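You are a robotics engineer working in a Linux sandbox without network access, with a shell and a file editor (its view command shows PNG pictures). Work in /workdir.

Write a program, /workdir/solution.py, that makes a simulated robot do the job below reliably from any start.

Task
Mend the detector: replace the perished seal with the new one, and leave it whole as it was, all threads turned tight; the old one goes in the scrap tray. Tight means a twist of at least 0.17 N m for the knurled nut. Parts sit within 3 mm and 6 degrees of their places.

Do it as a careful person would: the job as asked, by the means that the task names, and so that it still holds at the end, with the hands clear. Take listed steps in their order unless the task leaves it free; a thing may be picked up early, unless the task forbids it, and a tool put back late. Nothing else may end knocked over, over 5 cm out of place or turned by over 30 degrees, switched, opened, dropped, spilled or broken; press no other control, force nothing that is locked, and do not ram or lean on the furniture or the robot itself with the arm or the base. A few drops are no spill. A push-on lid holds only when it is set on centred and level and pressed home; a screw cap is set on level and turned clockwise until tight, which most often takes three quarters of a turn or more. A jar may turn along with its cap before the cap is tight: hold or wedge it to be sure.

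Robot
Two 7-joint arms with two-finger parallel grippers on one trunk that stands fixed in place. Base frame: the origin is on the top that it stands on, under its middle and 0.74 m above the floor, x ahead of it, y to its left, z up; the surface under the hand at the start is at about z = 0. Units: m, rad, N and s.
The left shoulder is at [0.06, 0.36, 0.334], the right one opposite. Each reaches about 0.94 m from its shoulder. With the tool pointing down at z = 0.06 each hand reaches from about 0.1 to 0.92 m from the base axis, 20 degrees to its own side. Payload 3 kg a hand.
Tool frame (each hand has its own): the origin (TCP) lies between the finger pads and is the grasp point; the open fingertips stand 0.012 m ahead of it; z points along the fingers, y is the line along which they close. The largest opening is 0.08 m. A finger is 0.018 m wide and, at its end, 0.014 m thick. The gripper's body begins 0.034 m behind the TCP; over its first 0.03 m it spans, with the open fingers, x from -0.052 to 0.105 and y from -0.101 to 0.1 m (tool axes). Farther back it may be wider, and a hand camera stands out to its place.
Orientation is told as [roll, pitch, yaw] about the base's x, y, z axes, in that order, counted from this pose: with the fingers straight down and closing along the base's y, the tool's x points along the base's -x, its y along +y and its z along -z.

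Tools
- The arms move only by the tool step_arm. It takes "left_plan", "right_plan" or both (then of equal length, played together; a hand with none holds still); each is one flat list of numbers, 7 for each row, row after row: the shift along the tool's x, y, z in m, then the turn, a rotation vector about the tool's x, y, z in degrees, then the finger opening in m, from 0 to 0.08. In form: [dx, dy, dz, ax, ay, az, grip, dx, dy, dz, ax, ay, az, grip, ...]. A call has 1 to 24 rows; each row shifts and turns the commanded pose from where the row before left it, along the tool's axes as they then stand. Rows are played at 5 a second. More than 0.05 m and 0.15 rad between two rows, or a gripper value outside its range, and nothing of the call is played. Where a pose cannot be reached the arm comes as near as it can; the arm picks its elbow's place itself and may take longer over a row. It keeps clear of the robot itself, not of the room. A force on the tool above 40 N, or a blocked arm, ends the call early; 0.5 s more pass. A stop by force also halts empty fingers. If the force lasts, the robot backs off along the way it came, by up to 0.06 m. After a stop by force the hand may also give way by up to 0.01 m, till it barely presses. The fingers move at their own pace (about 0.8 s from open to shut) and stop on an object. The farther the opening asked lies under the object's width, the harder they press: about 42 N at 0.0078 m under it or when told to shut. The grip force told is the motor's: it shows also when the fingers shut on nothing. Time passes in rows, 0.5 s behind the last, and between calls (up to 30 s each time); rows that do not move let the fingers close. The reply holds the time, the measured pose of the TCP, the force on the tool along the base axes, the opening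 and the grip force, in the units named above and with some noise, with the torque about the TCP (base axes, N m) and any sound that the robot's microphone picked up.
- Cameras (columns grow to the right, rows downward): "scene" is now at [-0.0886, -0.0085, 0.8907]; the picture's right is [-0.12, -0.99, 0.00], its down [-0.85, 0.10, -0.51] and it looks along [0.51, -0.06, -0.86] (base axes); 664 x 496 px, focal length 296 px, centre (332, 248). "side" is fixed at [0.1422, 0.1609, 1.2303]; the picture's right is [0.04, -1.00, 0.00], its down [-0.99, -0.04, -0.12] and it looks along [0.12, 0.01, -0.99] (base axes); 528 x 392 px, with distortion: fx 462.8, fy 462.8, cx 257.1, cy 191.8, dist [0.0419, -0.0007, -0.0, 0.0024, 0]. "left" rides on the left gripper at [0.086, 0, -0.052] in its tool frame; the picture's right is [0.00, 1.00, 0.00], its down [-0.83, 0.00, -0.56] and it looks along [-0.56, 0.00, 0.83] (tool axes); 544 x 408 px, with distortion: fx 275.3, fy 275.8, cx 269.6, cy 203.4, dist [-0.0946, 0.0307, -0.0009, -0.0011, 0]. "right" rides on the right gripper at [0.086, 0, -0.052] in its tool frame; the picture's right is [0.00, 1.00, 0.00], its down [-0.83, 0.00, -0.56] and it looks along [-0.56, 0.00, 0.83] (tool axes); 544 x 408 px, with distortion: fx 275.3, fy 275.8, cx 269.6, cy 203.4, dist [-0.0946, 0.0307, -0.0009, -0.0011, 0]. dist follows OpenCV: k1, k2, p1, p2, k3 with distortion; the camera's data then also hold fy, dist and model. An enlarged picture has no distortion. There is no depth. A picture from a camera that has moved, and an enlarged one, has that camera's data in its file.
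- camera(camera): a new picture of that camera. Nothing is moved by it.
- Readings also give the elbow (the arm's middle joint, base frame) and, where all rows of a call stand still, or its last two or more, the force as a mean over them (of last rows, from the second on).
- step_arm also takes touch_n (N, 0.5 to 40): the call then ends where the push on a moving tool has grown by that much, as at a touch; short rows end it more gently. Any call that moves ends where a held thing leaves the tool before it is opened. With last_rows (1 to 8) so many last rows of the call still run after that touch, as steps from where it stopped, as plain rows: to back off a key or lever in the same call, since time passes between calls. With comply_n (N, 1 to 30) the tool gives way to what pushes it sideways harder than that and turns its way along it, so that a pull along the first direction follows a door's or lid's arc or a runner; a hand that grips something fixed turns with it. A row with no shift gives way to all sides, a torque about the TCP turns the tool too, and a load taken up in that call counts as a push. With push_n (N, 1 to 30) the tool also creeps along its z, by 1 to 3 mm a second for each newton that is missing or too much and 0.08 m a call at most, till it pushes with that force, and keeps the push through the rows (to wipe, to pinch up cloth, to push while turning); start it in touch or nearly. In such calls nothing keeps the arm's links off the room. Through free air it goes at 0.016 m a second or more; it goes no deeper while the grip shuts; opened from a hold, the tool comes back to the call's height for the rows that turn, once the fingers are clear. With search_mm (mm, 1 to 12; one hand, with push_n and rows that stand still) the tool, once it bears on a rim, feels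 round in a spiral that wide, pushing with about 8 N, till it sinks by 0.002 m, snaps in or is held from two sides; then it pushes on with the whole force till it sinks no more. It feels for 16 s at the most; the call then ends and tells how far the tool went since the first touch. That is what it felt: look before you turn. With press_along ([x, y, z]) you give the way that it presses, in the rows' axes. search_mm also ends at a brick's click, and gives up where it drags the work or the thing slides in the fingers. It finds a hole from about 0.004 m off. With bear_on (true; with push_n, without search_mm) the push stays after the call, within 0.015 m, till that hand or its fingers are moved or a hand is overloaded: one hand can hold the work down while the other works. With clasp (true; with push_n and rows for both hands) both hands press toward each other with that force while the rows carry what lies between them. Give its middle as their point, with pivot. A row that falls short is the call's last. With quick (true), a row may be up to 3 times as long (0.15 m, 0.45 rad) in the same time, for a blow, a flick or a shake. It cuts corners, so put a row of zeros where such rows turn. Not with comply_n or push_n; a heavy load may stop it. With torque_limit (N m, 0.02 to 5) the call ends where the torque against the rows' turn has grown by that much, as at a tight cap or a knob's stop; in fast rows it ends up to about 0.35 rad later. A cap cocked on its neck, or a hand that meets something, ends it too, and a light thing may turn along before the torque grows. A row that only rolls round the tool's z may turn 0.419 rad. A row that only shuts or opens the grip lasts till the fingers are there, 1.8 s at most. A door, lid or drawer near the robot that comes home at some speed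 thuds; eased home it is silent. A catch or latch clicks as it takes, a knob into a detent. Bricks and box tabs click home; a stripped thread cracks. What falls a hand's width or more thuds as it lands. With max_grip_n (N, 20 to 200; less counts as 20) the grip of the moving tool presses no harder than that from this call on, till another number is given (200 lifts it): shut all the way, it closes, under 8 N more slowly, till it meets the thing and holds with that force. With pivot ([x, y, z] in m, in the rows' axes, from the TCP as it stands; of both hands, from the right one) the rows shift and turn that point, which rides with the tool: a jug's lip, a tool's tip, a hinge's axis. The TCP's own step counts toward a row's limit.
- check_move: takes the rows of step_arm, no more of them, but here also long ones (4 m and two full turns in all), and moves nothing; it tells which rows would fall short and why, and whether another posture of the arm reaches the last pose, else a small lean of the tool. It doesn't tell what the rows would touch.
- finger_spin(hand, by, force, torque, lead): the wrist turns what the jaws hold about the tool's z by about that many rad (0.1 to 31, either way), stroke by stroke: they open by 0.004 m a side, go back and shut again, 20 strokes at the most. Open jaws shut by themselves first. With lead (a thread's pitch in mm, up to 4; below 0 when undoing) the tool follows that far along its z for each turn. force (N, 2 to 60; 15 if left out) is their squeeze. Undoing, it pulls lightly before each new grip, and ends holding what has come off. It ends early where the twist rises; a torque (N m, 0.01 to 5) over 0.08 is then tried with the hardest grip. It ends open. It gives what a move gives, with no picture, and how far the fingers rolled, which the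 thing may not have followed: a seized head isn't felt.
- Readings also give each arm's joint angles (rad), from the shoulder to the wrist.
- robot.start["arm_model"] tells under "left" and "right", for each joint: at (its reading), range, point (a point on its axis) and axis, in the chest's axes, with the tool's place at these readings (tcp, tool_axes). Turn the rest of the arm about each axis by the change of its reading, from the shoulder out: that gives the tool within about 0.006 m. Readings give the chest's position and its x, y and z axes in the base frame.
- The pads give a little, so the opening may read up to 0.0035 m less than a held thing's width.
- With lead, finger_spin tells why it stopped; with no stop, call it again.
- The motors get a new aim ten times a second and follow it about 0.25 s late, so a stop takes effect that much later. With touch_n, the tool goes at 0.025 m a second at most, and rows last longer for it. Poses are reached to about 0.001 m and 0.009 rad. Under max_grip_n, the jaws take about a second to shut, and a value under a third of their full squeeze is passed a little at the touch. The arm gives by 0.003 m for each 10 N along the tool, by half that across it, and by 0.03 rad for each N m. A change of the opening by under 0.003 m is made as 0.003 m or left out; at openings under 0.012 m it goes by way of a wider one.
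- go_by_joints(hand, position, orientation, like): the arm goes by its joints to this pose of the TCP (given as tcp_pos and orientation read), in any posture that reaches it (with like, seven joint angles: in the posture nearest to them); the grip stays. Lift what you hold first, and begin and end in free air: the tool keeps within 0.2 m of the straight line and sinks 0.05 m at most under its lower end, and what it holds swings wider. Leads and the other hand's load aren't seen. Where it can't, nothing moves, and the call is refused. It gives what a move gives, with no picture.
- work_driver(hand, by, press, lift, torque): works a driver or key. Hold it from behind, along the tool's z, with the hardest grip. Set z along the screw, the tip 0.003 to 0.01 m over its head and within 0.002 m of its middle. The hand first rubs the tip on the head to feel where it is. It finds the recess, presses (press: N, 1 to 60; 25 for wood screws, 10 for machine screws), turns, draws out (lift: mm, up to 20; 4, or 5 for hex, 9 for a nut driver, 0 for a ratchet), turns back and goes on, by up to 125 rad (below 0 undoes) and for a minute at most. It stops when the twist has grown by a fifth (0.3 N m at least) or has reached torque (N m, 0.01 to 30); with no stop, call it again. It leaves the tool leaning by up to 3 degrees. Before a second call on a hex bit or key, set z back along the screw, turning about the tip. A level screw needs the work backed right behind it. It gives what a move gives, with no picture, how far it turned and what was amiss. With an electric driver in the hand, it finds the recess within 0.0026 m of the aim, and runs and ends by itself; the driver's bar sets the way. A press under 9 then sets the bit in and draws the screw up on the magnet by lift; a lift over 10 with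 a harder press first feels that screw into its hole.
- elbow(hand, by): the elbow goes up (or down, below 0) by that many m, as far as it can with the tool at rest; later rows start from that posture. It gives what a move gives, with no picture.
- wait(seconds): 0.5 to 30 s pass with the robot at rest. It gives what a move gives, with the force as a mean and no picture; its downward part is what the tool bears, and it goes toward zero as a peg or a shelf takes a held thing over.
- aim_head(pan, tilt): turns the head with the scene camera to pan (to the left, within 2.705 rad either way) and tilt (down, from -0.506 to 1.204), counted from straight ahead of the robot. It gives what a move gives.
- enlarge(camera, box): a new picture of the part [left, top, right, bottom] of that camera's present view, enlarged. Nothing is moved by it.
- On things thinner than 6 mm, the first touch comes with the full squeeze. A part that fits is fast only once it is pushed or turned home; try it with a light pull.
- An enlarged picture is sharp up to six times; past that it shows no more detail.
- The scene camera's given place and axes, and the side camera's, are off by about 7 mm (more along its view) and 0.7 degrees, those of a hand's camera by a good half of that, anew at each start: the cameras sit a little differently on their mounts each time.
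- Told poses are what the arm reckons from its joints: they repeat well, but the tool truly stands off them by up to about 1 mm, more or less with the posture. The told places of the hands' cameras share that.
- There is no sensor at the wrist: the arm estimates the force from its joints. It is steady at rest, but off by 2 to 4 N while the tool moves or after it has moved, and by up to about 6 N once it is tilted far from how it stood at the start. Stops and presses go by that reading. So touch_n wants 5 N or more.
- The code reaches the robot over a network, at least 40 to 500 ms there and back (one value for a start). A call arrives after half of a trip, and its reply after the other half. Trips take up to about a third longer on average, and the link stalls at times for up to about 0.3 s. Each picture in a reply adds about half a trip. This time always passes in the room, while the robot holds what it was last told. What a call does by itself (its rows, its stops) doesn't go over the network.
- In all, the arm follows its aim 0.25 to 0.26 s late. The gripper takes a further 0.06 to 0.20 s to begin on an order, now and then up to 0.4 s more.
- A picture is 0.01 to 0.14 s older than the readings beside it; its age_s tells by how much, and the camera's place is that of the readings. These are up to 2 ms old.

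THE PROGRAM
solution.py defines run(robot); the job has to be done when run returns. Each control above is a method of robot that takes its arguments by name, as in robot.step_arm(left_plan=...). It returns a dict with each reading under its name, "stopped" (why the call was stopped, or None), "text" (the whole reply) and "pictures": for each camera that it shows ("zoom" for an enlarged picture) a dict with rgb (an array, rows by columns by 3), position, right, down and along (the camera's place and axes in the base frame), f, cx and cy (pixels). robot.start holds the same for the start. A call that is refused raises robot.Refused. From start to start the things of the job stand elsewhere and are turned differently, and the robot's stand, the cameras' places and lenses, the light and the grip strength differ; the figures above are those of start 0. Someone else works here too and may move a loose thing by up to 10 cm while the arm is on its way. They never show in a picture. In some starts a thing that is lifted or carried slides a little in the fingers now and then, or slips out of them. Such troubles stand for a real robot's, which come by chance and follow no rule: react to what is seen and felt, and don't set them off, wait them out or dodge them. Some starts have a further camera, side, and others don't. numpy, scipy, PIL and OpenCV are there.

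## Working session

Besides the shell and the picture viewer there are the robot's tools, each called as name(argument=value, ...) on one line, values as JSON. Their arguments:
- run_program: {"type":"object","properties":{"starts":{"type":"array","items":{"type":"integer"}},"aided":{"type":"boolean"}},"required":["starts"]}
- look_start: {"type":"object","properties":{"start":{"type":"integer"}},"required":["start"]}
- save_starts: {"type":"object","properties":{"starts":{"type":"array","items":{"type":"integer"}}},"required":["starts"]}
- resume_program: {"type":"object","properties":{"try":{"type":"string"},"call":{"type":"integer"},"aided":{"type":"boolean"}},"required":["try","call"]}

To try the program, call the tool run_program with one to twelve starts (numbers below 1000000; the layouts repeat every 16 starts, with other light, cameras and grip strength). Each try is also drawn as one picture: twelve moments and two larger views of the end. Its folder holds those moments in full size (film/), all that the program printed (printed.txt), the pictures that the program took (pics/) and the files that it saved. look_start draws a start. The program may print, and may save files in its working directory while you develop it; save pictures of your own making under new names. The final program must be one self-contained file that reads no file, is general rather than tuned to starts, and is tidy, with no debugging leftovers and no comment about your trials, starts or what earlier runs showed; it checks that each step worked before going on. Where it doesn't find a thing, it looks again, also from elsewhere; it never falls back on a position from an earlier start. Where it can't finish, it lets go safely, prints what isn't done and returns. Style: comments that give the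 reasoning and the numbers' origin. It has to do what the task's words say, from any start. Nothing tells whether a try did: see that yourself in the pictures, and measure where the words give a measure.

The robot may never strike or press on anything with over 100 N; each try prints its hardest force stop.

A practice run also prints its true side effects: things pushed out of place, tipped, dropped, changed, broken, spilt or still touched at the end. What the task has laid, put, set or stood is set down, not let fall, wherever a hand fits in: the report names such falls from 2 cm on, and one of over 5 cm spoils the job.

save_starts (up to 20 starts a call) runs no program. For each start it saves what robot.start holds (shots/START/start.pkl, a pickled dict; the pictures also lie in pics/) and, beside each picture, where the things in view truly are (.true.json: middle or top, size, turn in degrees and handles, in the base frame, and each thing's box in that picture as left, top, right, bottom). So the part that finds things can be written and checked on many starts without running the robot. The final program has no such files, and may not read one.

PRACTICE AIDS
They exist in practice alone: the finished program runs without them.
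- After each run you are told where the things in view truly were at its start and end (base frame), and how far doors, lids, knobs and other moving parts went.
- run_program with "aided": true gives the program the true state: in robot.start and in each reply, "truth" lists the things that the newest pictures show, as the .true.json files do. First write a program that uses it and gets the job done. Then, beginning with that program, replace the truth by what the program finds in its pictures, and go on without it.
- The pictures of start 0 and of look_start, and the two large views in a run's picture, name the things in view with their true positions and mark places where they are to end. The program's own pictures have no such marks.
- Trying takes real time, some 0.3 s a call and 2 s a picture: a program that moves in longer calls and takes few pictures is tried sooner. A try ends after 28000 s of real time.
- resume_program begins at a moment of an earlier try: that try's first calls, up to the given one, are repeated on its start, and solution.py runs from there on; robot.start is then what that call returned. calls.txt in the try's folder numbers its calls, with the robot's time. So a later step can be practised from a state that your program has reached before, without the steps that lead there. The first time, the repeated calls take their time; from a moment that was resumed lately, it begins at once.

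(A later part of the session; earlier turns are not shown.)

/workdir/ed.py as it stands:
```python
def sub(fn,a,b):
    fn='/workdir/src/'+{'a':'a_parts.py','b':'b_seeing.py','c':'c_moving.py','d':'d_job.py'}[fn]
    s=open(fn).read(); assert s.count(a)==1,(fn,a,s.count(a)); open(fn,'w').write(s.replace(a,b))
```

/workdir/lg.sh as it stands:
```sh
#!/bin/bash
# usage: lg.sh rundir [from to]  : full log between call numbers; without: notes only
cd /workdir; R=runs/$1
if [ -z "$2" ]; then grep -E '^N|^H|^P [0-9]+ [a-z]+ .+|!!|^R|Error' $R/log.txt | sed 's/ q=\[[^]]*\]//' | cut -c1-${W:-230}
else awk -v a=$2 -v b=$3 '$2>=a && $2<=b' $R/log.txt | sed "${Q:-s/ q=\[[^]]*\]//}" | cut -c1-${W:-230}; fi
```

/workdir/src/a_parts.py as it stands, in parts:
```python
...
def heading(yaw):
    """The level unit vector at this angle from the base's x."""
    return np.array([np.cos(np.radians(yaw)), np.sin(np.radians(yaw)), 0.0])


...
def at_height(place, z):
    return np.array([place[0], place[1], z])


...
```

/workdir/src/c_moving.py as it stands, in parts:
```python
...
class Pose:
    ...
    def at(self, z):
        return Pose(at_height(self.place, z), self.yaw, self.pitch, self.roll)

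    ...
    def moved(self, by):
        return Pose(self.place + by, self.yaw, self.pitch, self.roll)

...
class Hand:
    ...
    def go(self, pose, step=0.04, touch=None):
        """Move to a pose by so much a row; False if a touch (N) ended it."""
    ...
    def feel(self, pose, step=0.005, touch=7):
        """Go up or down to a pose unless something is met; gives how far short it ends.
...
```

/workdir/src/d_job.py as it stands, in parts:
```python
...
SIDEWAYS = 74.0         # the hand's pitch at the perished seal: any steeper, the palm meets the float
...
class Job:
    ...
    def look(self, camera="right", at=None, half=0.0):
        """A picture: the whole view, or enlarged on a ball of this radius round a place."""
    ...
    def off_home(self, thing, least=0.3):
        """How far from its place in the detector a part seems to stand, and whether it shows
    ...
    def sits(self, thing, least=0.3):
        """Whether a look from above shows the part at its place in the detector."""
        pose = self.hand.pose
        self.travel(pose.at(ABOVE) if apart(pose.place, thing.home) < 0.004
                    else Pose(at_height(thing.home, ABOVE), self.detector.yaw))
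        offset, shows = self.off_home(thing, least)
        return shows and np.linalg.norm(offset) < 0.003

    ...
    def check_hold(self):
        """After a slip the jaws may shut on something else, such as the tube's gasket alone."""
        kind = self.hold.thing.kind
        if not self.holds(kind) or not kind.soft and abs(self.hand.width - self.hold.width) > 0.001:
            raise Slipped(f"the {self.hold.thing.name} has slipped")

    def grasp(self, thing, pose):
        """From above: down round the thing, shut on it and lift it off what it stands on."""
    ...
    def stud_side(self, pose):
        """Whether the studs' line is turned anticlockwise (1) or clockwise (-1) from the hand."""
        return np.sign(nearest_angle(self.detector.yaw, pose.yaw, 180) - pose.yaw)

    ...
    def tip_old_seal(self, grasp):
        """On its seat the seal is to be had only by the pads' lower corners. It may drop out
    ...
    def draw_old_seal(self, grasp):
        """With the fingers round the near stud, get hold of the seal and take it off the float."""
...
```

```bash
cd /workdir; ./lg.sh 061_start46 4 20 | cut -c1-130;  ./lg.sh 061_start46 21 400 | grep -E '^H|^N|!!|TOUCH' | cut -c1-130
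```

```text
m 5 t=358.9 10 [193.5 180.1 74.5] [1.0 73.8 -51.1] F[0.4 -1.4 -4.6] Mz=-0.13 w=68.3 gf=0.1 {'touch_n': 7}  
P 6 right 
N 6 t=358.9 CYCLE 0 [0.185 0.19  0.048]
m 7 t=359.9 1 [193.3 180.1 74.4] [1.0 73.9 -51.1] F[0.3 -1.4 -4.6] Mz=-0.14 w=68.3 gf=0.1 {'touch_n': 7}  
P 8 right 
N 8 t=359.9 sits perished seal [ 0.3643 -0.1766  0.    ] 0 0.6344 0.6538
m 9 t=362.9 10 [193.0 180.5 54.8] [1.0 73.9 -51.1] F[1.3 0.1 -2.1] Mz=0.12 w=68.3 gf=0.0 {'touch_n': 7}  
m 10 t=363.9 1 [193.4 180.2 54.9] [1.0 73.8 -51.1] F[2.7 -2.3 -1.2] Mz=0.04 w=51.3 gf=35.4   
m 11 t=365.7 6 [193.8 180.2 76.0] [-0.4 74.1 -52.4] F[1.4 -0.7 -4.4] Mz=0.09 w=51.3 gf=34.6 {'touch_n': 15}  
m 12 t=366.6 1 [196.2 176.6 75.6] [-0.4 74.1 -52.5] F[1.2 -0.6 -4.4] Mz=0.02 w=51.3 gf=35.2   
m 13 t=367.4 1 [196.3 176.6 74.3] [0.2 74.4 -51.8] F[1.6 -0.8 0.5] Mz=0.08 w=51.3 gf=34.3   
m 14 t=369.1 1 [196.3 176.6 74.3] [0.2 74.5 -51.8] F[1.5 -0.1 -3.9] Mz=0.08 w=68.3 gf=0.1   
P 15 right float[186 189 73]t3 old[187 187 61]t26
N 15 t=369.1 sits perished seal [-0.938   5.2566  0.    ] 0 0.4297 0.4222
m 16 t=371.8 9 [193.8 179.2 56.2] [-0.6 73.4 -52.6] F[1.2 -1.1 -2.0] Mz=0.06 w=68.3 gf=0.1 {'touch_n': 7}  
m 17 t=372.9 1 [194.0 179.3 56.2] [-0.7 73.4 -52.6] F[1.4 -1.0 -2.4] Mz=0.09 w=52.0 gf=34.5   
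m 18 t=374.6 5 [194.4 178.7 74.0] [0.5 73.8 -51.5] F[1.2 -1.9 -4.0] Mz=-0.13 w=52.0 gf=34.4 {'touch_n': 15}  
m 19 t=376.1 4 [193.5 180.6 89.4] [0.4 73.8 -51.5] F[1.5 -1.0 -3.1] Mz=0.05 w=52.0 gf=34.9 {'touch_n': 15}  
P 20 right float[185 190 73] old[186 188 94]t26
H 20 perished seal [7.3 -1.3 0.3] tilt 26 w 52.0
m 21 t=378.8 21 [193.9 180.6 108.6] [-1.1 74.0 -53.0] F[1.8 -1.2 -3.8] Mz=0.19 w=35.7 gf=3.1 {'touch_n': 15} !! stopped in row 11 
H 24 perished seal [4.6 -1.1 1.4] tilt 26 w 35.7
N 24 t=382.7 RESULT 0.0357 True
N 28 t=388.3 CYCLE 1 [0.186 0.187 0.06 ]
N 33 t=397.9 sits perished seal [0.0603 2.1053 0.    ] 0 0.4163 0.5842
N 34 t=397.9 sits perished seal [-0.0082  2.0954  0.    ] 0 0.3953 0.5746
N 34 t=397.9 ALONG seen -1.658 true 2.307
N 40 t=412.9 sits perished seal [-2.0497  5.3141  0.    ] 0 0.4301 0.3659
H 46 perished seal [3.1 -0.7 -4.5] tilt 24 w 53.4
m 47 t=424.0 20 [193.4 180.3 109.6] [-1.0 74.0 -53.1] F[0.5 -0.8 -4.6] Mz=-0.18 w=35.5 gf=3.7 {'touch_n': 15} !! stopped in row 10
H 50 perished seal [1.3 -0.4 -4.0] tilt 24 w 35.6
N 50 t=428.1 RESULT 0.0356 True
N 54 t=434.2 CYCLE 2 [0.186 0.191 0.06 ]
N 59 t=443.6 sits perished seal [0.1812 6.1646 0.    ] 0 0.338 0.6178
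N 60 t=443.6 sits perished seal [0.2728 6.0277 0.    ] 0 0.3701 0.632
N 60 t=443.6 ALONG seen -4.587 true -0.8485
N 66 t=458.3 sits perished seal [2.1298 2.5718 0.    ] 0 0.4743 0.6715
H 72 perished seal [2.7 -0.8 0.4] tilt 8 w 53.5
m 73 t=469.7 21 [193.6 180.8 111.4] [0.3 73.7 -51.6] F[0.9 -1.4 -4.5] Mz=-0.01 w=34.3 gf=5.5 {'touch_n': 15} !! stopped in row 12 
H 76 perished seal [-1.8 -0.7 1.2] tilt 7 w 34.2
N 76 t=473.6 RESULT 0.0342 True
N 80 t=479.2 CYCLE 3 [0.184 0.187 0.061]
N 85 t=488.5 sits perished seal [-1.1015 -2.8504  0.    ] 0 0.4452 0.7012
N 86 t=488.5 sits perished seal [-1.0812 -2.8329  0.    ] 0 0.4278 0.7096
N 86 t=488.5 ALONG seen 1.57 true 1.077
N 91 t=502.8 sits perished seal [-7.2367  7.6563  0.    ] 0 0.3181 0.3354
m 94 t=508.6 5 [188.3 180.6 73.7] [-0.8 74.3 -52.3] F[1.9 -2.4 2.7] Mz=0.05 w=37.2 gf=13.1 {'touch_n': 15} TOUCH 
N 96 t=511.4 RESULT LOST the perished seal does not come up
N 99 t=513.7 CYCLE 4 [0.18  0.194 0.061]
N 104 t=523.5 sits perished seal [-5.6101  7.9163  0.    ] 0 0.3505 0.6359
N 105 t=523.5 sits perished seal [-5.5332  8.0198  0.    ] 0 0.349 0.6322
N 105 t=523.5 ALONG seen -9.727 true -6.903
N 110 t=537.6 sits perished seal [-4.8362  7.9353  0.    ] 0 0.3334 0.7021
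H 116 perished seal [7.3 -0.5 4.1] tilt 31 w 51.7
m 117 t=548.5 20 [193.0 180.4 110.7] [0.4 73.8 -51.7] F[1.3 -1.9 -4.0] Mz=-0.09 w=34.7 gf=3.9 {'touch_n': 15} !! stopped in row 11
H 120 perished seal [2.8 -0.7 8.1] tilt 31 w 34.7
N 120 t=552.1 RESULT 0.0347 True
N 124 t=557.6 CYCLE 5 [0.185 0.19  0.051]
N 129 t=567.1 sits perished seal [0.0879 1.0877 0.    ] 0 0.5113 0.6848
N 130 t=567.1 sits perished seal [0.1229 1.1172 0.    ] 0 0.4887 0.6909
N 130 t=567.1 ALONG seen -0.8057 true -0.6745
N 135 t=581.2 sits perished seal [ 0.5352 -0.218   0.    ] 0 0.5544 0.6559
N 142 t=590.0 sits perished seal [-5.0976  5.1677  0.    ] 0 0.4135 0.3659
H 147 perished seal [6.2 -1.3 1.4] tilt 26 w 51.8
m 148 t=599.8 21 [193.2 179.8 108.9] [1.0 74.2 -51.2] F[1.4 -1.0 -3.8] Mz=0.07 w=35.2 gf=4.2 {'touch_n': 15} !! stopped in row 11 
H 151 perished seal [4.1 -1.2 1.4] tilt 25 w 35.2
N 151 t=603.7 RESULT 0.0352 True
N 155 t=609.4 CYCLE 6 [0.183 0.193 0.06 ]
N 160 t=619.1 sits perished seal [-0.2016  7.4951  0.    ] 0 0.3175 0.6162
N 161 t=619.1 sits perished seal [-0.1719  7.4639  0.    ] 0 0.3557 0.6182
N 161 t=619.1 ALONG seen -5.993 true -4.27
N 167 t=634.1 sits perished seal [-0.289   5.6116  0.    ] 0 0.3852 0.6242
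H 173 perished seal [6.3 -0.1 1.7] tilt 23 w 52.7
m 174 t=645.5 21 [193.3 180.2 111.2] [-0.8 74.0 -52.8] F[1.2 -0.7 -5.0] Mz=0.09 w=35.1 gf=4.5 {'touch_n': 15} !! stopped in row 12
H 177 perished seal [3.5 -1.0 3.3] tilt 19 w 35.1
N 177 t=649.4 RESULT 0.0351 True
N 181 t=655.0 CYCLE 7 [0.185 0.187 0.061]
N 186 t=664.3 sits perished seal [0.0255 8.6805 0.    ] 0 0.3535 0.3757
N 187 t=664.3 sits perished seal [-0.0665  5.3433  0.    ] 0 0.3855 0.4639
N 187 t=664.3 ALONG seen -4.255 true 1.692
N 192 t=678.5 sits perished seal [-3.6525  5.9463  0.    ] 0 0.4019 0.2986
H 198 perished seal [6.0 -1.3 -3.1] tilt 23 w 53.6
H 201 perished seal [3.2 -0.3 -2.3] tilt 22 w 36.6
N 201 t=693.1 RESULT 0.0366 True
N 205 t=698.5 CYCLE 8 [0.188 0.19  0.062]
N 210 t=708.1 sits perished seal [1.3612 6.1939 0.    ] 0 0.3616 0.5316
N 211 t=708.1 sits perished seal [1.8003 5.5552 0.    ] 0 0.363 0.5749
N 211 t=708.1 ALONG seen -3.275 true 1.17
N 216 t=722.4 sits perished seal [4.3579 0.239  0.    ] 0 0.5169 0.6744
H 222 perished seal [4.5 -0.8 -3.2] tilt 17 w 53.4
m 223 t=734.0 20 [193.3 180.6 112.3] [-1.7 74.2 -53.6] F[0.6 -1.9 -4.5] Mz=-0.17 w=36.0 gf=2.9 {'touch_n': 15} !! stopped in row 1
H 226 perished seal [0.3 -1.1 -1.4] tilt 13 w 35.9
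N 226 t=737.5 RESULT 0.0359 True
N 230 t=743.1 CYCLE 9 [0.187 0.187 0.061]
N 235 t=752.6 sits perished seal [1.6446 6.2489 0.    ] 0 0.4013 0.5223
N 236 t=752.6 sits perished seal [2.0313 6.2404 0.    ] 0 0.3756 0.5259
N 236 t=752.6 ALONG seen -3.673 true 2.921
N 242 t=767.5 sits perished seal [-3.9595  6.1375  0.    ] 0 0.4496 0.3126
H 248 perished seal [4.1 -0.6 -3.9] tilt 24 w 52.8
m 249 t=778.4 20 [193.7 180.9 109.3] [0.0 73.8 -51.8] F[1.0 -1.2 -4.6] Mz=0.06 w=34.1 gf=4.8 {'touch_n': 15} !! stopped in row 10 
H 252 perished seal [-0.3 -1.2 -2.4] tilt 23 w 34.2
N 252 t=782.5 RESULT 0.0342 True
N 256 t=788.2 CYCLE 10 [0.183 0.192 0.061]
N 261 t=797.7 sits perished seal [0.1348 6.2864 0.    ] 0 0.357 0.6416
N 262 t=797.7 sits perished seal [0.1179 6.2354 0.    ] 0 0.3637 0.6384
N 262 t=797.7 ALONG seen -4.846 true -3.481
N 267 t=812.0 sits perished seal [-7.9075  6.9734  0.    ] 0 0.4348 0.4779
H 273 perished seal [6.3 -1.3 1.7] tilt 21 w 52.7
m 274 t=823.8 21 [192.8 179.2 110.1] [1.3 74.1 -50.8] F[1.7 -1.7 -3.5] Mz=0.11 w=41.8 gf=21.9 {'touch_n': 15} !! stopped in row 12
m 275 t=824.3 10 [192.8 179.2 110.1] [1.3 74.0 -50.9] F[1.7 -1.8 -3.3] Mz=0.11 w=35.9 gf=0.4 {'touch_n': 15} !! stopped in row 1 (
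N 275 t=824.3 RESULT LOST a part has slipped out of the fingers
N 278 t=826.4 CYCLE 11 [0.177 0.197 0.087]
```

```bash
cd /workdir; python3 - <<'P'
from ed import sub
sub('d','''    def draw_old_seal(self, grasp, offset):
        """From between the studs, take the seal, which seemed this far off its seat, off the float."""
        hand, pose = self.hand, grasp
        if self.tip_old_seal(grasp):
            pose = grasp.moved(0.0015 * heading(grasp.yaw))
        elif offset @ heading(grasp.yaw) < 0:
            # It leans away from the hand. Further round, the palm lets the tips get 0.004
            # deeper, but the seal must not go oval there: a finger's shank would press the stud.
            yaw = grasp.yaw - 9 * self.stud_side(grasp)
            pose = Pose(at_height(self.detector.place + 0.008 * heading(yaw), grasp.place[2]), yaw, SIDEWAYS)
            hand.go(pose.at(0.075), step=0.002)
        # One that has fallen back by itself may lean across the hand, with one side higher.
        if not any''','''    def draw_old_seal(self, grasp):
        """With the fingers round the near stud, get hold of the seal and take it off the float."""
        hand = self.hand
        if self.tip_old_seal(grasp):
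            pose = grasp.moved(0.0015 * heading(grasp.yaw))
        else:
            # It has fallen back and may lean any way. Further round, the palm lets the tips get
            # 0.004 deeper, but there a finger's shank would press the stud as the seal goes oval.
            yaw = grasp.yaw - 9 * self.stud_side(grasp)
            pose = Pose(at_height(self.detector.place + 0.008 * heading(yaw), grasp.place[2]), yaw, SIDEWAYS)
            hand.go(pose.at(0.075), step=0.002)
        if not any''')
sub('d','''        self.look()
        hand.feel(grasp.at(0.13), step=0.002, touch=15)
        self.check_hold()
''','''        hand.feel(grasp.at(0.13), step=0.002, touch=15)
        self.check_hold()
''')
sub('d','''        hand, offset = self.hand, np.zeros(3)
        if self.retries and not self.sits(self.old_seal, 0.5):
            offset, _ = self.off_home(self.old_seal)
''','''        hand = self.hand
        if self.retries and not self.sits(self.old_seal, 0.5):
''')
sub('d','self.draw_old_seal(grasp, offset)','self.draw_old_seal(grasp)')
P
grep -n "off_home" src/d_job.py; cat src/b_seeing.py; cat build.sh
```

```text
191:    def off_home(self, thing, least=0.3):
205:        offset, shows = self.off_home(thing, least)
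750:            if np.linalg.norm(self.off_home(self.old_seal)[0]) > 0.002 or not self.shut_on_old_seal(grasp):

# ---------------------------------------------------------------------------- seeing

def sample(image, pixels):
    """The image's values at an array of (column, row), zero outside it."""
    flat = pixels.reshape(-1, 2).astype(np.float32)
    padded = np.pad(flat, ((0, -len(flat) % 1024), (0, 0))).reshape(-1, 1024, 2)  # remap's limit
    values = cv2.remap(image, padded, None, cv2.INTER_LINEAR)
    return values.reshape(-1, *image.shape[2:])[:len(flat)].reshape(
        pixels.shape[:-1] + image.shape[2:])


class View:
    """One picture without distortion, with its camera."""

    def __init__(self, picture, table=None):
        self.told_axes = Rotation.from_matrix(
            np.array([picture[k] for k in ("right", "down", "along")], float)).as_matrix()
        self.told_place = np.array(picture["position"], float)
        self.focal, self.middle = picture["f"], np.array([picture["cx"], picture["cy"]])
        self.set_mount(np.zeros(6))
        rgb = cv2.GaussianBlur(np.asarray(picture["rgb"], np.float32), (0, 0), 0.8)
        # Ratios of the channels do not change with shade. Edges are judged on a flatter
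        # logarithm, since the grain would rule in the dark.
        logs = np.log(rgb + 2)
        self.warm, self.gold = logs[..., 0] - logs[..., 1], logs[..., 1] - logs[..., 2]
        self.light = logs[..., 1]
        self.tones = np.log(rgb + 15)
        self.open = np.ones(rgb.shape[:2], np.float32)      # 0 where the fingers are
        self.table = table                                  # the bare top's warm, gold, light

    def set_mount(self, mount, shift=0.0):
        """Correct the told camera by its mount's error, a shift and a turn (rad) in its own
        axes, and by a shift in the base frame."""
        self.axes = Rotation.from_rotvec(mount[3:]).as_matrix() @ self.told_axes
        self.place = self.told_place + mount[:3] @ self.told_axes + shift

    def pixel(self, points):
        local = (points - self.place) @ self.axes.T
        return self.middle + self.focal * local[..., :2] / np.maximum(local[..., 2:], 1e-3)

    def hide(self, corners):
        hull = cv2.convexHull(np.clip(self.pixel(corners), -4000, 4000).astype(np.int32))
        cv2.fillConvexPoly(self.open, hull, 0.0)

    def learn_table(self):
        """Most of what lies in front of the robot is bare top, so the median is its colour."""
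        pixels = self.pixel(grid((0.33, 0), 0.3, 0.01, 0))
        seen = pixels[sample(self.open, pixels) > 0.99]
        self.table = [np.median(sample(m, seen)) for m in (self.warm, self.gold, self.light)]

    def colour(self, name):
        """How surely each pixel has this colour. The bounds leave room for a camera's cast
        (about 0.1 in warm and gold) and for brass that glare has washed out."""
        warm, gold = self.warm - self.table[0], self.gold - self.table[1]
        blue = ramp(-self.warm - self.gold, 0.3, 0.7)
        not_orange = ramp(self.warm, 0.72, 0.58)
        return {
            "blue": lambda: blue,
            "red": lambda: ramp(self.warm - self.gold, 0.4, 0.7),
            "brass": lambda: ramp(self.gold - self.warm, 0.15, 0.4) * not_orange,
            "tan": lambda: ramp(gold, 0.04, 0.12) * ramp(gold, 0.6, 0.45) * not_orange,
            "grey": lambda: ramp(-warm - gold, 0.1, 0.26) * (1 - blue),
            "table": lambda: (ramp(np.hypot(warm, 0.7 * gold), 0.22, 0.14)
                              * ramp(self.light - self.table[2], 0.85, 0.7)),
        }[name]().astype(np.float32)

    def share(self, name, points):
        """The share of these points that has this colour; up to half may be out of view."""
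        pixels = self.pixel(points)
        seen = sample(self.open, pixels)
        return float((sample(self.colour(name), pixels) * seen).mean() / max(seen.mean(), 0.5))

    def spot(self, kind, near, reach, foot=0.0, count=4):
        """Where within reach the colours suit a thing that stands on this height, best
        first: the picture is redrawn from above at the height of the thing's top face."""
        cell = min(0.004, kind.radius / 8)
        points = grid(near, reach + kind.radius + 0.03, cell, foot + kind.face_z)
        pixels = self.pixel(points)
        seen = (sample(self.open, pixels) > 0.99).astype(np.float32)
        painted = sample(self.colour(kind.colour), pixels) * seen
        stamp = grid((0, 0), kind.radius + 0.022, cell, 0)
        yaws = [0] if kind.round else np.arange(0, 180, 7.5)
        scores = []
        for yaw in yaws:
            x, y = stamp @ heading(yaw), stamp @ heading(yaw + 90)
            means = []
            for region in (kind.face(x, y), kind.around(x, y)):
                kernel = (region / region.sum()).astype(np.float32)
                means.append(cv2.filter2D(painted, -1, kernel)
                             / np.maximum(cv2.filter2D(seen, -1, kernel), 0.75))
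            scores.append(means[0] - means[1])
        best, which = np.max(scores, axis=0), np.argmax(scores, axis=0)
        found = []
        while len(found) < count and best.max() > 0.35:
            at = np.unravel_index(best.argmax(), best.shape)
            if apart(points[at], near) < reach:
                found.append(Thing("", kind, at_height(points[at], foot), yaws[which[at]], best[at]))
            best[np.linalg.norm(points - points[at], axis=-1) < kind.radius * 1.2] = 0
        return found

    def contrast(self, pixels, across, step):
        """How much the tones change over two steps across an edge."""
        change = sample(self.tones, pixels + step * across) - sample(self.tones, pixels - step * across)
        return np.linalg.norm(change, axis=-1)

    def fit(self, edges, place, axes, spans, frame=np.eye(3)):
        """Lay a thing's edges on the picture's, starting from this place and these axes.

        spans tells how far it may lie off along and about the frame's axes (0: not at all).
        Gives the six offsets found and the share of the edges that the picture bears out.
        """
        spans = np.array(spans, float)
        free = np.flatnonzero(spans)

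        def posed(offsets, points):
            turn = frame @ Rotation.from_rotvec(offsets[..., 3:], degrees=True).as_matrix() @ frame.T
            return (points @ np.swapaxes(turn @ axes, -1, -2)
                    + (place + offsets[..., :3] @ frame.T)[..., None, :])

        def visible(offsets):
            points, ahead, out = (posed(offsets, edges[:, 0] + e)
                                  for e in (0, 1e-4 * edges[:, 1], edges[:, 2]))
            pixels = self.pixel(points)
            across = (self.pixel(ahead) - pixels) @ [[0, 1], [-1, 0]]
            across /= np.linalg.norm(across, axis=1, keepdims=True) + 1e-12
            keep = ((np.sum((out - points) * (self.place - points), axis=1) > 0)
                    & (sample(self.open, pixels) > 0.99))
            return edges[keep, 0], pixels[keep], across[keep]

        offsets = np.zeros(6)
        points, pixels, across = visible(offsets)
        if len(points) < 24:
            return offsets, 0.0
        # First try the whole range, in steps that move the edges by 2.5 pixels.
        rates = [np.abs(np.sum((self.pixel(posed(np.eye(6)[i] * spans[i] / 100, points)) - pixels)
                               * across, axis=1)).mean() * 100 for i in free]
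        steps = [np.linspace(-1, 1, 1 + 2 * int(np.clip(r / 2.0, 1, 14))) for r in rates]
        trials = np.zeros((np.prod([len(s) for s in steps]), 6))
        trials[:, free] = np.stack(np.meshgrid(*steps), axis=-1).reshape(-1, len(free)) * spans[free]
        strength = self.contrast(self.pixel(posed(trials, points[::2])), across[::2], 2.5)
        offsets = trials[np.mean(strength / (strength + 0.3), axis=1).argmax()]
        # Then draw each edge point to the nearest strong edge, over an ever shorter way.
        for way in (5.0, 3.0, 2.0):
            points, pixels, across = visible(offsets)
            if len(points) < 24:
                return offsets, 0.0
            slides = np.linspace(-1.5, 1.5, 31) * way
            strength = self.contrast(pixels[:, None] + slides[:, None] * across[:, None],
                                     across[:, None], 1.0)
            best = (strength * np.exp(-0.5 * (slides / way) ** 2)).argmax(axis=1)
            weight = ramp(strength[np.arange(len(best)), best], 0.06, 0.2)

            def misses(values):
                offsets[free] = values * spans[free]
                moved = np.sum((self.pixel(posed(offsets, points)) - pixels) * across, axis=1)
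                return np.r_[(moved - slides[best]) * weight, 0.3 * values]

            miss = misses(least_squares(misses, offsets[free] / spans[free], loss="cauchy").x)
        return offsets, float(np.mean(weight * (abs(miss[:len(weight)]) < 1.5 * weight + 1e-9)))

    def refine(self, thing, span=0.008, turn=8.0):
        """The thing as its edges place it, taken to stand level on the same height."""
        offsets, score = self.fit(thing.kind.edges, thing.place, turned(yaw=thing.yaw),
                                  [span, span, 0, 0, 0, 0 if thing.kind.round else turn])
        return Thing(thing.name, thing.kind, thing.place + offsets[:3], thing.yaw + offsets[5], score)

    def refine_nut(self, seen):
        """How a loose nut lies: the way up that puts its hole on a dark spot, else on its side.
        The hole has a fifth of the face's light at most, 1.5 on the logarithm."""
        def hole_shows(nut):
            hole, face = (sample(self.light, self.pixel(nut.place + circle(r, NUT.height)[:, 0]))
                          for r in (0.0018, 0.0058))
            return np.median(face) - np.median(hole) > 0.9

        ways = [nut for nut in (self.refine(replace(seen, kind=kind)) for kind in (NUT, NUT_OVER))
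                if hole_shows(nut)]
        ways = ways or [self.refine(replace(seen, kind=NUT_ON_SIDE, yaw=yaw), 0.012)
                        for yaw in range(0, 360, 15)]
        return max(ways, key=lambda nut: nut.score)


def calibrate(views, detector):
    """The hand camera's mounting error and the detector's place and yaw, from pictures of the
    two nuts taken from different sides and heights: a camera error turns with the hand,
    the nuts do not. Also gives the misfit in pixels."""
    sightings = []
    for view in views:
        view.set_mount(np.zeros(6))
        rough = view.spot(DETECTOR, detector.place, 0.03, count=1)
        if not rough:
            continue
        whole = view.refine(rough[0], 0.006, 5)
        along = heading(nearest_angle(whole.yaw, detector.yaw, 180))
        for side in (-1, 1):
            nut = view.refine(Thing("", NUT, whole.place + side * STUD * along + NUT.seat * UP), 0.004)
            if nut.score > 0.45:
                sightings.append((view, side, view.pixel(nut.place + NUT.height * UP)))
    if len(sightings) < 8:
        return np.zeros(6), detector.place, detector.yaw, np.inf

    def misses(x):
        out = [x[:3] / 0.008, x[3:6] / 0.014]       # the told spread, 4 mm and 0.4 degrees, as 0.5 px
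        for view, side, pixel in sightings:
            view.set_mount(x[:6])
            top = at_height(x[6:8], NUT.seat + NUT.height) + side * STUD * heading(x[8])
            out.append(view.pixel(top) - pixel)
        return np.concatenate(out)

    best = least_squares(misses, np.r_[np.zeros(6), detector.place[:2], detector.yaw],
                         loss="soft_l1", x_scale=[1e-3] * 8 + [1]).x
    return best[:6], at_height(best[6:8], 0), best[8], float(np.median(abs(misses(best)[6:])))

#!/bin/bash
cd /workdir; cat src/[a-z]_*.py dev/proxy.py > solution.py; python3 -c "import ast;ast.parse(open('/workdir/solution.py').read())"
```

```bash
cd /workdir && cat build.sh && wc -l src/*.py && cat src/a_parts.py
```

```text
#!/bin/bash
cd /workdir; cat src/[a-z]_*.py dev/proxy.py > solution.py; python3 -c "import ast;ast.parse(open('/workdir/solution.py').read())"
  185 src/a_parts.py
  213 src/b_seeing.py
  328 src/c_moving.py
  938 src/d_job.py
 1664 total
"""Change the foam detector's seal with the right arm.

Order of work: nuts off, vent head off, sight tube (with its gasket) off, perished seal
into the scrap tray, new seal on, tube on, head on, nuts on and tight.

Lengths are in m and angles in degrees. The parts' sizes were measured on the parts, the
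hand's are from the robot's description. Where things are comes from the pictures alone.
"""
import contextlib
from dataclasses import dataclass, field, replace

import cv2
import numpy as np
from scipy.optimize import least_squares
from scipy.spatial.transform import Rotation

UP = np.array([0.0, 0.0, 1.0])
DOWNWARD = np.diag([-1.0, 1.0, -1.0])       # the tool's axes at roll = pitch = yaw = 0


def heading(yaw):
    """The level unit vector at this angle from the base's x."""
    return np.array([np.cos(np.radians(yaw)), np.sin(np.radians(yaw)), 0.0])


def turned(roll=0.0, pitch=0.0, yaw=0.0):
    return Rotation.from_euler("xyz", [roll, pitch, yaw], degrees=True).as_matrix()


def at_height(place, z):
    return np.array([place[0], place[1], z])


def apart(a, b):
    """The level distance between two places."""
    return float(np.hypot(a[0] - b[0], a[1] - b[1]))


def nearest_angle(angle, to, period=360):
    return angle + period * np.round((to - angle) / period)


def grid(centre, half, cell, z):
    """A level square of points, rows along y and columns along x."""
    steps = np.arange(-round(half / cell), round(half / cell) + 1) * cell
    x, y = np.meshgrid(centre[0] + steps, centre[1] + steps)
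    return np.stack([x, y, np.full_like(x, z)], axis=-1)


def ramp(value, low, high):
    return np.clip((value - low) / (high - low), 0, 1)


# ------------------------------------------------------------------------- the parts

STUD = 0.041                                # each stud's distance from the detector's axis
STUD_TOP = 0.170
FLOAT_TOP = 0.104
TRAY_FLOOR = 0.004


def circle(radius, z, x=0.0, side=False, count=48):
    """Edge points as rows of (place, tangent, normal of the face that shows the edge)."""
    out = np.array([heading(a) for a in np.arange(count) * 360 / count])
    return np.stack([radius * out + [x, 0, z], np.cross(UP, out),
                     out if side else 0 * out + UP], axis=1)


def rectangle(length, width, z, side=False, corner=0.002):
    rows = []
    for yaw in (0, 90, 180, 270):
        reach, half = (length / 2, width / 2) if yaw % 180 == 0 else (width / 2, length / 2)
        out, along = heading(yaw), heading(yaw + 90)
        rows += [[reach * out + s * along + z * UP, along, out if side else UP]
                 for s in np.linspace(corner - half, half - corner, 24)]
    return np.array(rows)


def ring(inner, outer):
    return lambda x, y: (np.hypot(x, y) >= inner) & (np.hypot(x, y) <= outer)


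def border(length, width, inner, outer):
    """The strip that lies between two distances outside a rectangle (inside it below 0)."""
    def test(x, y):
        beyond = np.maximum(abs(x) - length / 2, abs(y) - width / 2)
        return (beyond >= inner) & (beyond <= outer)
    return test


@dataclass(frozen=True, eq=False)
class Kind:
    """What a thing looks like and how it is held; its origin is the middle of its foot."""
    radius: float               # of a circle round it
    height: float
    colour: str                 # of its top face
    face_z: float               # that face's height
    face: object                # (x, y) -> where the colour is
    around: object              # (x, y) -> where it is not
    edges: np.ndarray
    round: bool = True
    soft: bool = False
    seat: float = 0.0           # the height of its foot in the whole detector
    hold_z: float = 0.0         # the TCP's height over its foot
    width: float = 0.0          # what the opening reads when it is held
    shut: float = 0.0           # the opening asked to hold it
    opening: float = 0.0        # the opening that passes it


def _brass_tops(x, y, grow=0.0):
    return (np.hypot(abs(x) - STUD, y) < 0.011 + grow) | (np.hypot(x, y) < 0.007 + grow)


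def _tipped(edges, pitch, shift):
    rows = edges @ turned(pitch=pitch).T
    rows[:, 0] += shift
    return rows


# The fingertips stand 0.012 ahead of the TCP, so hold_z of 0.013 and more keeps them off
# the face that the part stands on. Rigid parts are asked 5 to 8 mm under their width.
NUT = Kind(0.0125, 0.016, "brass", 0.016, ring(0.005, 0.011), ring(0.021, 0.027),
           np.concatenate([circle(0.0122, 0.016), circle(0.0037, 0.016, count=32)]),
           seat=0.155, hold_z=0.0165, width=0.024, shut=0.019, opening=0.042)
# A nut that has fallen may lie with its hub up, or on its side with the hub along its yaw.
NUT_OVER = replace(NUT, edges=np.concatenate([circle(0.0122, 0.011), circle(0.0075, 0.016, count=32),
                                              circle(0.0037, 0.016, count=32)]))
_KNURL = np.concatenate([circle(0.0122, 0.005, side=True), circle(0.0122, 0.016, side=True)])
NUT_ON_SIDE = replace(NUT, round=False, height=0.024, edges=np.concatenate(
    [_tipped(np.concatenate([NUT.edges, _KNURL]), -90, [0.0105, 0, 0.012]),
     _tipped(NUT_OVER.edges, 90, [-0.0055, 0, 0.012])]))
FALLEN = (NUT_OVER, NUT_ON_SIDE)
HEAD = Kind(0.060, 0.042, "grey", 0.012,
            lambda x, y: border(0.108, 0.052, -1, -0.003)(x, y) & (np.hypot(x, y) > 0.02),
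            border(0.108, 0.052, 0.008, 0.018),
            np.concatenate([rectangle(0.108, 0.052, 0.012), rectangle(0.108, 0.052, 0, True),
                            circle(0.0038, 0.012, STUD, count=16),
                            circle(0.0038, 0.012, -STUD, count=16),
                            circle(0.0078, 0.0415, count=32)]),
            round=False, seat=0.143, hold_z=0.013, width=0.0515, shut=0.044, opening=0.072)
# The tube is held well under its loose gasket, with the palm 0.006 over that.
TUBE = Kind(0.025, 0.089, "red", 0.089, ring(0.014, 0.024), ring(0.036, 0.044),
            np.concatenate([circle(0.025, 0.089), circle(0.013, 0.089),
                            circle(0.025, 0.080, side=True), circle(0.025, 0, side=True)]),
            seat=0.054, hold_z=0.061, width=0.0496, shut=0.044, opening=0.072)
_RING_EDGES = np.concatenate([circle(0.027, 0.012), circle(0.021, 0.012),
                              circle(0.027, 0, side=True)])
# A seal squashes to an oval. At 0.037 it pushes back with 3 N, enough to carry it, and its
# hole stays wide enough to find the float's domed top. The jaws then also miss the float,
# which is loose and 0.030 thick.
NEW_SEAL = Kind(0.027, 0.012, "blue", 0.012, ring(0.021, 0.027),
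                lambda x, y: ring(0, 0.009)(x, y) | ring(0.038, 0.044)(x, y), _RING_EDGES,
                soft=True, seat=0.042, hold_z=0.0145, width=0.0365, shut=0.037, opening=0.072)
OLD_SEAL = Kind(0.027, 0.012, "tan", 0.012, NEW_SEAL.face, NEW_SEAL.around, _RING_EDGES,
                soft=True, seat=0.042, hold_z=0.0145, width=0.036, shut=0.036, opening=0.068)
TRAY = Kind(0.089, 0.022, "grey", 0.018, border(0.140, 0.110, -1, -0.006),
            border(0.140, 0.110, 0.008, 0.022), rectangle(0.140, 0.110, 0.022, corner=0.012),
            round=False)
# The whole detector shows as three brass discs in a row on the black head.
DETECTOR = Kind(0.060, 0.185, "brass", 0.174, _brass_tops,
                lambda x, y: border(0.108, 0.052, -1, 0.004)(x, y) & ~_brass_tops(x, y, 0.007),
                np.concatenate([circle(r, 0.171, x, count=32) for r in (0.0122, 0.0037)
                                for x in (STUD, -STUD)] + [circle(0.0078, 0.1845, count=32)]),
                round=False)


@dataclass(eq=False)
class Thing:
    name: str
    kind: Kind
    place: np.ndarray = field(default_factory=lambda: np.zeros(3))
    yaw: float = 0.0
    score: float = 0.0          # how well it matched in the picture, 0 to 1
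    home: np.ndarray = None     # a part's place in the whole detector

    @property
    def on_detector(self):
        return self.place[2] > 0.03

    def face_points(self):
        """Points all over its top face."""
        x, y, _ = grid((0, 0), self.kind.radius, self.kind.radius / 12, 0).reshape(-1, 3).T
        face = np.outer(x, heading(self.yaw)) + np.outer(y, heading(self.yaw + 90))
        return face[self.kind.face(x, y)] + self.place + self.kind.face_z * UP
```

```bash
cd /workdir && cat src/b_seeing.py
```

```text
# ---------------------------------------------------------------------------- seeing

def sample(image, pixels):
    """The image's values at an array of (column, row), zero outside it."""
    flat = pixels.reshape(-1, 2).astype(np.float32)
    padded = np.pad(flat, ((0, -len(flat) % 1024), (0, 0))).reshape(-1, 1024, 2)  # remap's limit
    values = cv2.remap(image, padded, None, cv2.INTER_LINEAR)
    return values.reshape(-1, *image.shape[2:])[:len(flat)].reshape(
        pixels.shape[:-1] + image.shape[2:])


class View:
    """One picture without distortion, with its camera."""

    def __init__(self, picture, table=None):
        self.told_axes = Rotation.from_matrix(
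            np.array([picture[k] for k in ("right", "down", "along")], float)).as_matrix()
        self.told_place = np.array(picture["position"], float)
        self.focal, self.middle = picture["f"], np.array([picture["cx"], picture["cy"]])
        self.set_mount(np.zeros(6))
        rgb = cv2.GaussianBlur(np.asarray(picture["rgb"], np.float32), (0, 0), 0.8)
        # Ratios of the channels do not change with shade. Edges are judged on a flatter
        # logarithm, since the grain would rule in the dark.
        logs = np.log(rgb + 2)
        self.warm, self.gold = logs[..., 0] - logs[..., 1], logs[..., 1] - logs[..., 2]
        self.light = logs[..., 1]
        self.tones = np.log(rgb + 15)
        self.open = np.ones(rgb.shape[:2], np.float32)      # 0 where the fingers are
        self.table = table                                  # the bare top's warm, gold, light

    def set_mount(self, mount, shift=0.0):
        """Correct the told camera by its mount's error, a shift and a turn (rad) in its own
        axes, and by a shift in the base frame."""
        self.axes = Rotation.from_rotvec(mount[3:]).as_matrix() @ self.told_axes
        self.place = self.told_place + mount[:3] @ self.told_axes + shift

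    def pixel(self, points):
        local = (points - self.place) @ self.axes.T
        return self.middle + self.focal * local[..., :2] / np.maximum(local[..., 2:], 1e-3)

    def hide(self, corners):
        hull = cv2.convexHull(np.clip(self.pixel(corners), -4000, 4000).astype(np.int32))
        cv2.fillConvexPoly(self.open, hull, 0.0)

    def learn_table(self):
        """Most of what lies in front of the robot is bare top, so the median is its colour."""
        pixels = self.pixel(grid((0.33, 0), 0.3, 0.01, 0))
        seen = pixels[sample(self.open, pixels) > 0.99]
        self.table = [np.median(sample(m, seen)) for m in (self.warm, self.gold, self.light)]

    def colour(self, name):
        """How surely each pixel has this colour. The bounds leave room for a camera's cast
        (about 0.1 in warm and gold) and for brass that glare has washed out."""
        warm, gold = self.warm - self.table[0], self.gold - self.table[1]
        blue = ramp(-self.warm - self.gold, 0.3, 0.7)
        not_orange = ramp(self.warm, 0.72, 0.58)
        return {
            "blue": lambda: blue,
            "red": lambda: ramp(self.warm - self.gold, 0.4, 0.7),
            "brass": lambda: ramp(self.gold - self.warm, 0.15, 0.4) * not_orange,
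            "tan": lambda: ramp(gold, 0.04, 0.12) * ramp(gold, 0.6, 0.45) * not_orange,
            "grey": lambda: ramp(-warm - gold, 0.1, 0.26) * (1 - blue),
            "table": lambda: (ramp(np.hypot(warm, 0.7 * gold), 0.22, 0.14)
                              * ramp(self.light - self.table[2], 0.85, 0.7)),
        }[name]().astype(np.float32)

    def share(self, name, points):
        """The share of these points that has this colour; up to half may be out of view."""
        pixels = self.pixel(points)
        seen = sample(self.open, pixels)
        return float((sample(self.colour(name), pixels) * seen).mean() / max(seen.mean(), 0.5))

    def spot(self, kind, near, reach, foot=0.0, count=4):
        """Where within reach the colours suit a thing that stands on this height, best
        first: the picture is redrawn from above at the height of the thing's top face."""
        cell = min(0.004, kind.radius / 8)
        points = grid(near, reach + kind.radius + 0.03, cell, foot + kind.face_z)
        pixels = self.pixel(points)
        seen = (sample(self.open, pixels) > 0.99).astype(np.float32)
        painted = sample(self.colour(kind.colour), pixels) * seen
        stamp = grid((0, 0), kind.radius + 0.022, cell, 0)
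        yaws = [0] if kind.round else np.arange(0, 180, 7.5)
        scores = []
        for yaw in yaws:
            x, y = stamp @ heading(yaw), stamp @ heading(yaw + 90)
            means = []
            for region in (kind.face(x, y), kind.around(x, y)):
                kernel = (region / region.sum()).astype(np.float32)
                means.append(cv2.filter2D(painted, -1, kernel)
                             / np.maximum(cv2.filter2D(seen, -1, kernel), 0.75))
            scores.append(means[0] - means[1])
        best, which = np.max(scores, axis=0), np.argmax(scores, axis=0)
        found = []
        while len(found) < count and best.max() > 0.35:
            at = np.unravel_index(best.argmax(), best.shape)
            if apart(points[at], near) < reach:
                found.append(Thing("", kind, at_height(points[at], foot), yaws[which[at]], best[at]))
            best[np.linalg.norm(points - points[at], axis=-1) < kind.radius * 1.2] = 0
        return found

    def contrast(self, pixels, across, step):
        """How much the tones change over two steps across an edge."""
        change = sample(self.tones, pixels + step * across) - sample(self.tones, pixels - step * across)
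        return np.linalg.norm(change, axis=-1)

    def fit(self, edges, place, axes, spans, frame=np.eye(3)):
        """Lay a thing's edges on the picture's, starting from this place and these axes.

        spans tells how far it may lie off along and about the frame's axes (0: not at all).
        Gives the six offsets found and the share of the edges that the picture bears out.
        """
        spans = np.array(spans, float)
        free = np.flatnonzero(spans)

        def posed(offsets, points):
            turn = frame @ Rotation.from_rotvec(offsets[..., 3:], degrees=True).as_matrix() @ frame.T
            return (points @ np.swapaxes(turn @ axes, -1, -2)
                    + (place + offsets[..., :3] @ frame.T)[..., None, :])

        def visible(offsets):
            points, ahead, out = (posed(offsets, edges[:, 0] + e)
                                  for e in (0, 1e-4 * edges[:, 1], edges[:, 2]))
            pixels = self.pixel(points)
            across = (self.pixel(ahead) - pixels) @ [[0, 1], [-1, 0]]
            across /= np.linalg.norm(across, axis=1, keepdims=True) + 1e-12
            keep = ((np.sum((out - points) * (self.place - points), axis=1) > 0)
                    & (sample(self.open, pixels) > 0.99))
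            return edges[keep, 0], pixels[keep], across[keep]

        offsets = np.zeros(6)
        points, pixels, across = visible(offsets)
        if len(points) < 24:
            return offsets, 0.0
        # First try the whole range, in steps that move the edges by 2.5 pixels.
        rates = [np.abs(np.sum((self.pixel(posed(np.eye(6)[i] * spans[i] / 100, points)) - pixels)
                               * across, axis=1)).mean() * 100 for i in free]
        steps = [np.linspace(-1, 1, 1 + 2 * int(np.clip(r / 2.0, 1, 14))) for r in rates]
        trials = np.zeros((np.prod([len(s) for s in steps]), 6))
        trials[:, free] = np.stack(np.meshgrid(*steps), axis=-1).reshape(-1, len(free)) * spans[free]
        strength = self.contrast(self.pixel(posed(trials, points[::2])), across[::2], 2.5)
        offsets = trials[np.mean(strength / (strength + 0.3), axis=1).argmax()]
        # Then draw each edge point to the nearest strong edge, over an ever shorter way.
        for way in (5.0, 3.0, 2.0):
            points, pixels, across = visible(offsets)
            if len(points) < 24:
                return offsets, 0.0
            slides = np.linspace(-1.5, 1.5, 31) * way
            strength = self.contrast(pixels[:, None] + slides[:, None] * across[:, None],
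                                     across[:, None], 1.0)
            best = (strength * np.exp(-0.5 * (slides / way) ** 2)).argmax(axis=1)
            weight = ramp(strength[np.arange(len(best)), best], 0.06, 0.2)

            def misses(values):
                offsets[free] = values * spans[free]
                moved = np.sum((self.pixel(posed(offsets, points)) - pixels) * across, axis=1)
                return np.r_[(moved - slides[best]) * weight, 0.3 * values]

            miss = misses(least_squares(misses, offsets[free] / spans[free], loss="cauchy").x)
        return offsets, float(np.mean(weight * (abs(miss[:len(weight)]) < 1.5 * weight + 1e-9)))

    def refine(self, thing, span=0.008, turn=8.0):
        """The thing as its edges place it, taken to stand level on the same height."""
        offsets, score = self.fit(thing.kind.edges, thing.place, turned(yaw=thing.yaw),
                                  [span, span, 0, 0, 0, 0 if thing.kind.round else turn])
        return Thing(thing.name, thing.kind, thing.place + offsets[:3], thing.yaw + offsets[5], score)

    def refine_nut(self, seen):
        """How a loose nut lies: the way up that puts its hole on a dark spot, else on its side.
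        The hole has a fifth of the face's light at most, 1.5 on the logarithm."""
        def hole_shows(nut):
            hole, face = (sample(self.light, self.pixel(nut.place + circle(r, NUT.height)[:, 0]))
                          for r in (0.0018, 0.0058))
            return np.median(face) - np.median(hole) > 0.9

        ways = [nut for nut in (self.refine(replace(seen, kind=kind)) for kind in (NUT, NUT_OVER))
                if hole_shows(nut)]
        ways = ways or [self.refine(replace(seen, kind=NUT_ON_SIDE, yaw=yaw), 0.012)
                        for yaw in range(0, 360, 15)]
        return max(ways, key=lambda nut: nut.score)


def calibrate(views, detector):
    """The hand camera's mounting error and the detector's place and yaw, from pictures of the
    two nuts taken from different sides and heights: a camera error turns with the hand,
    the nuts do not. Also gives the misfit in pixels."""
    sightings = []
    for view in views:
        view.set_mount(np.zeros(6))
        rough = view.spot(DETECTOR, detector.place, 0.03, count=1)
        if not rough:
            continue
        whole = view.refine(rough[0], 0.006, 5)
        along = heading(nearest_angle(whole.yaw, detector.yaw, 180))
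        for side in (-1, 1):
            nut = view.refine(Thing("", NUT, whole.place + side * STUD * along + NUT.seat * UP), 0.004)
            if nut.score > 0.45:
                sightings.append((view, side, view.pixel(nut.place + NUT.height * UP)))
    if len(sightings) < 8:
        return np.zeros(6), detector.place, detector.yaw, np.inf

    def misses(x):
        out = [x[:3] / 0.008, x[3:6] / 0.014]       # the told spread, 4 mm and 0.4 degrees, as 0.5 px
        for view, side, pixel in sightings:
            view.set_mount(x[:6])
            top = at_height(x[6:8], NUT.seat + NUT.height) + side * STUD * heading(x[8])
            out.append(view.pixel(top) - pixel)
        return np.concatenate(out)

    best = least_squares(misses, np.r_[np.zeros(6), detector.place[:2], detector.yaw],
                         loss="soft_l1", x_scale=[1e-3] * 8 + [1]).x
    return best[:6], at_height(best[6:8], 0), best[8], float(np.median(abs(misses(best)[6:])))
```

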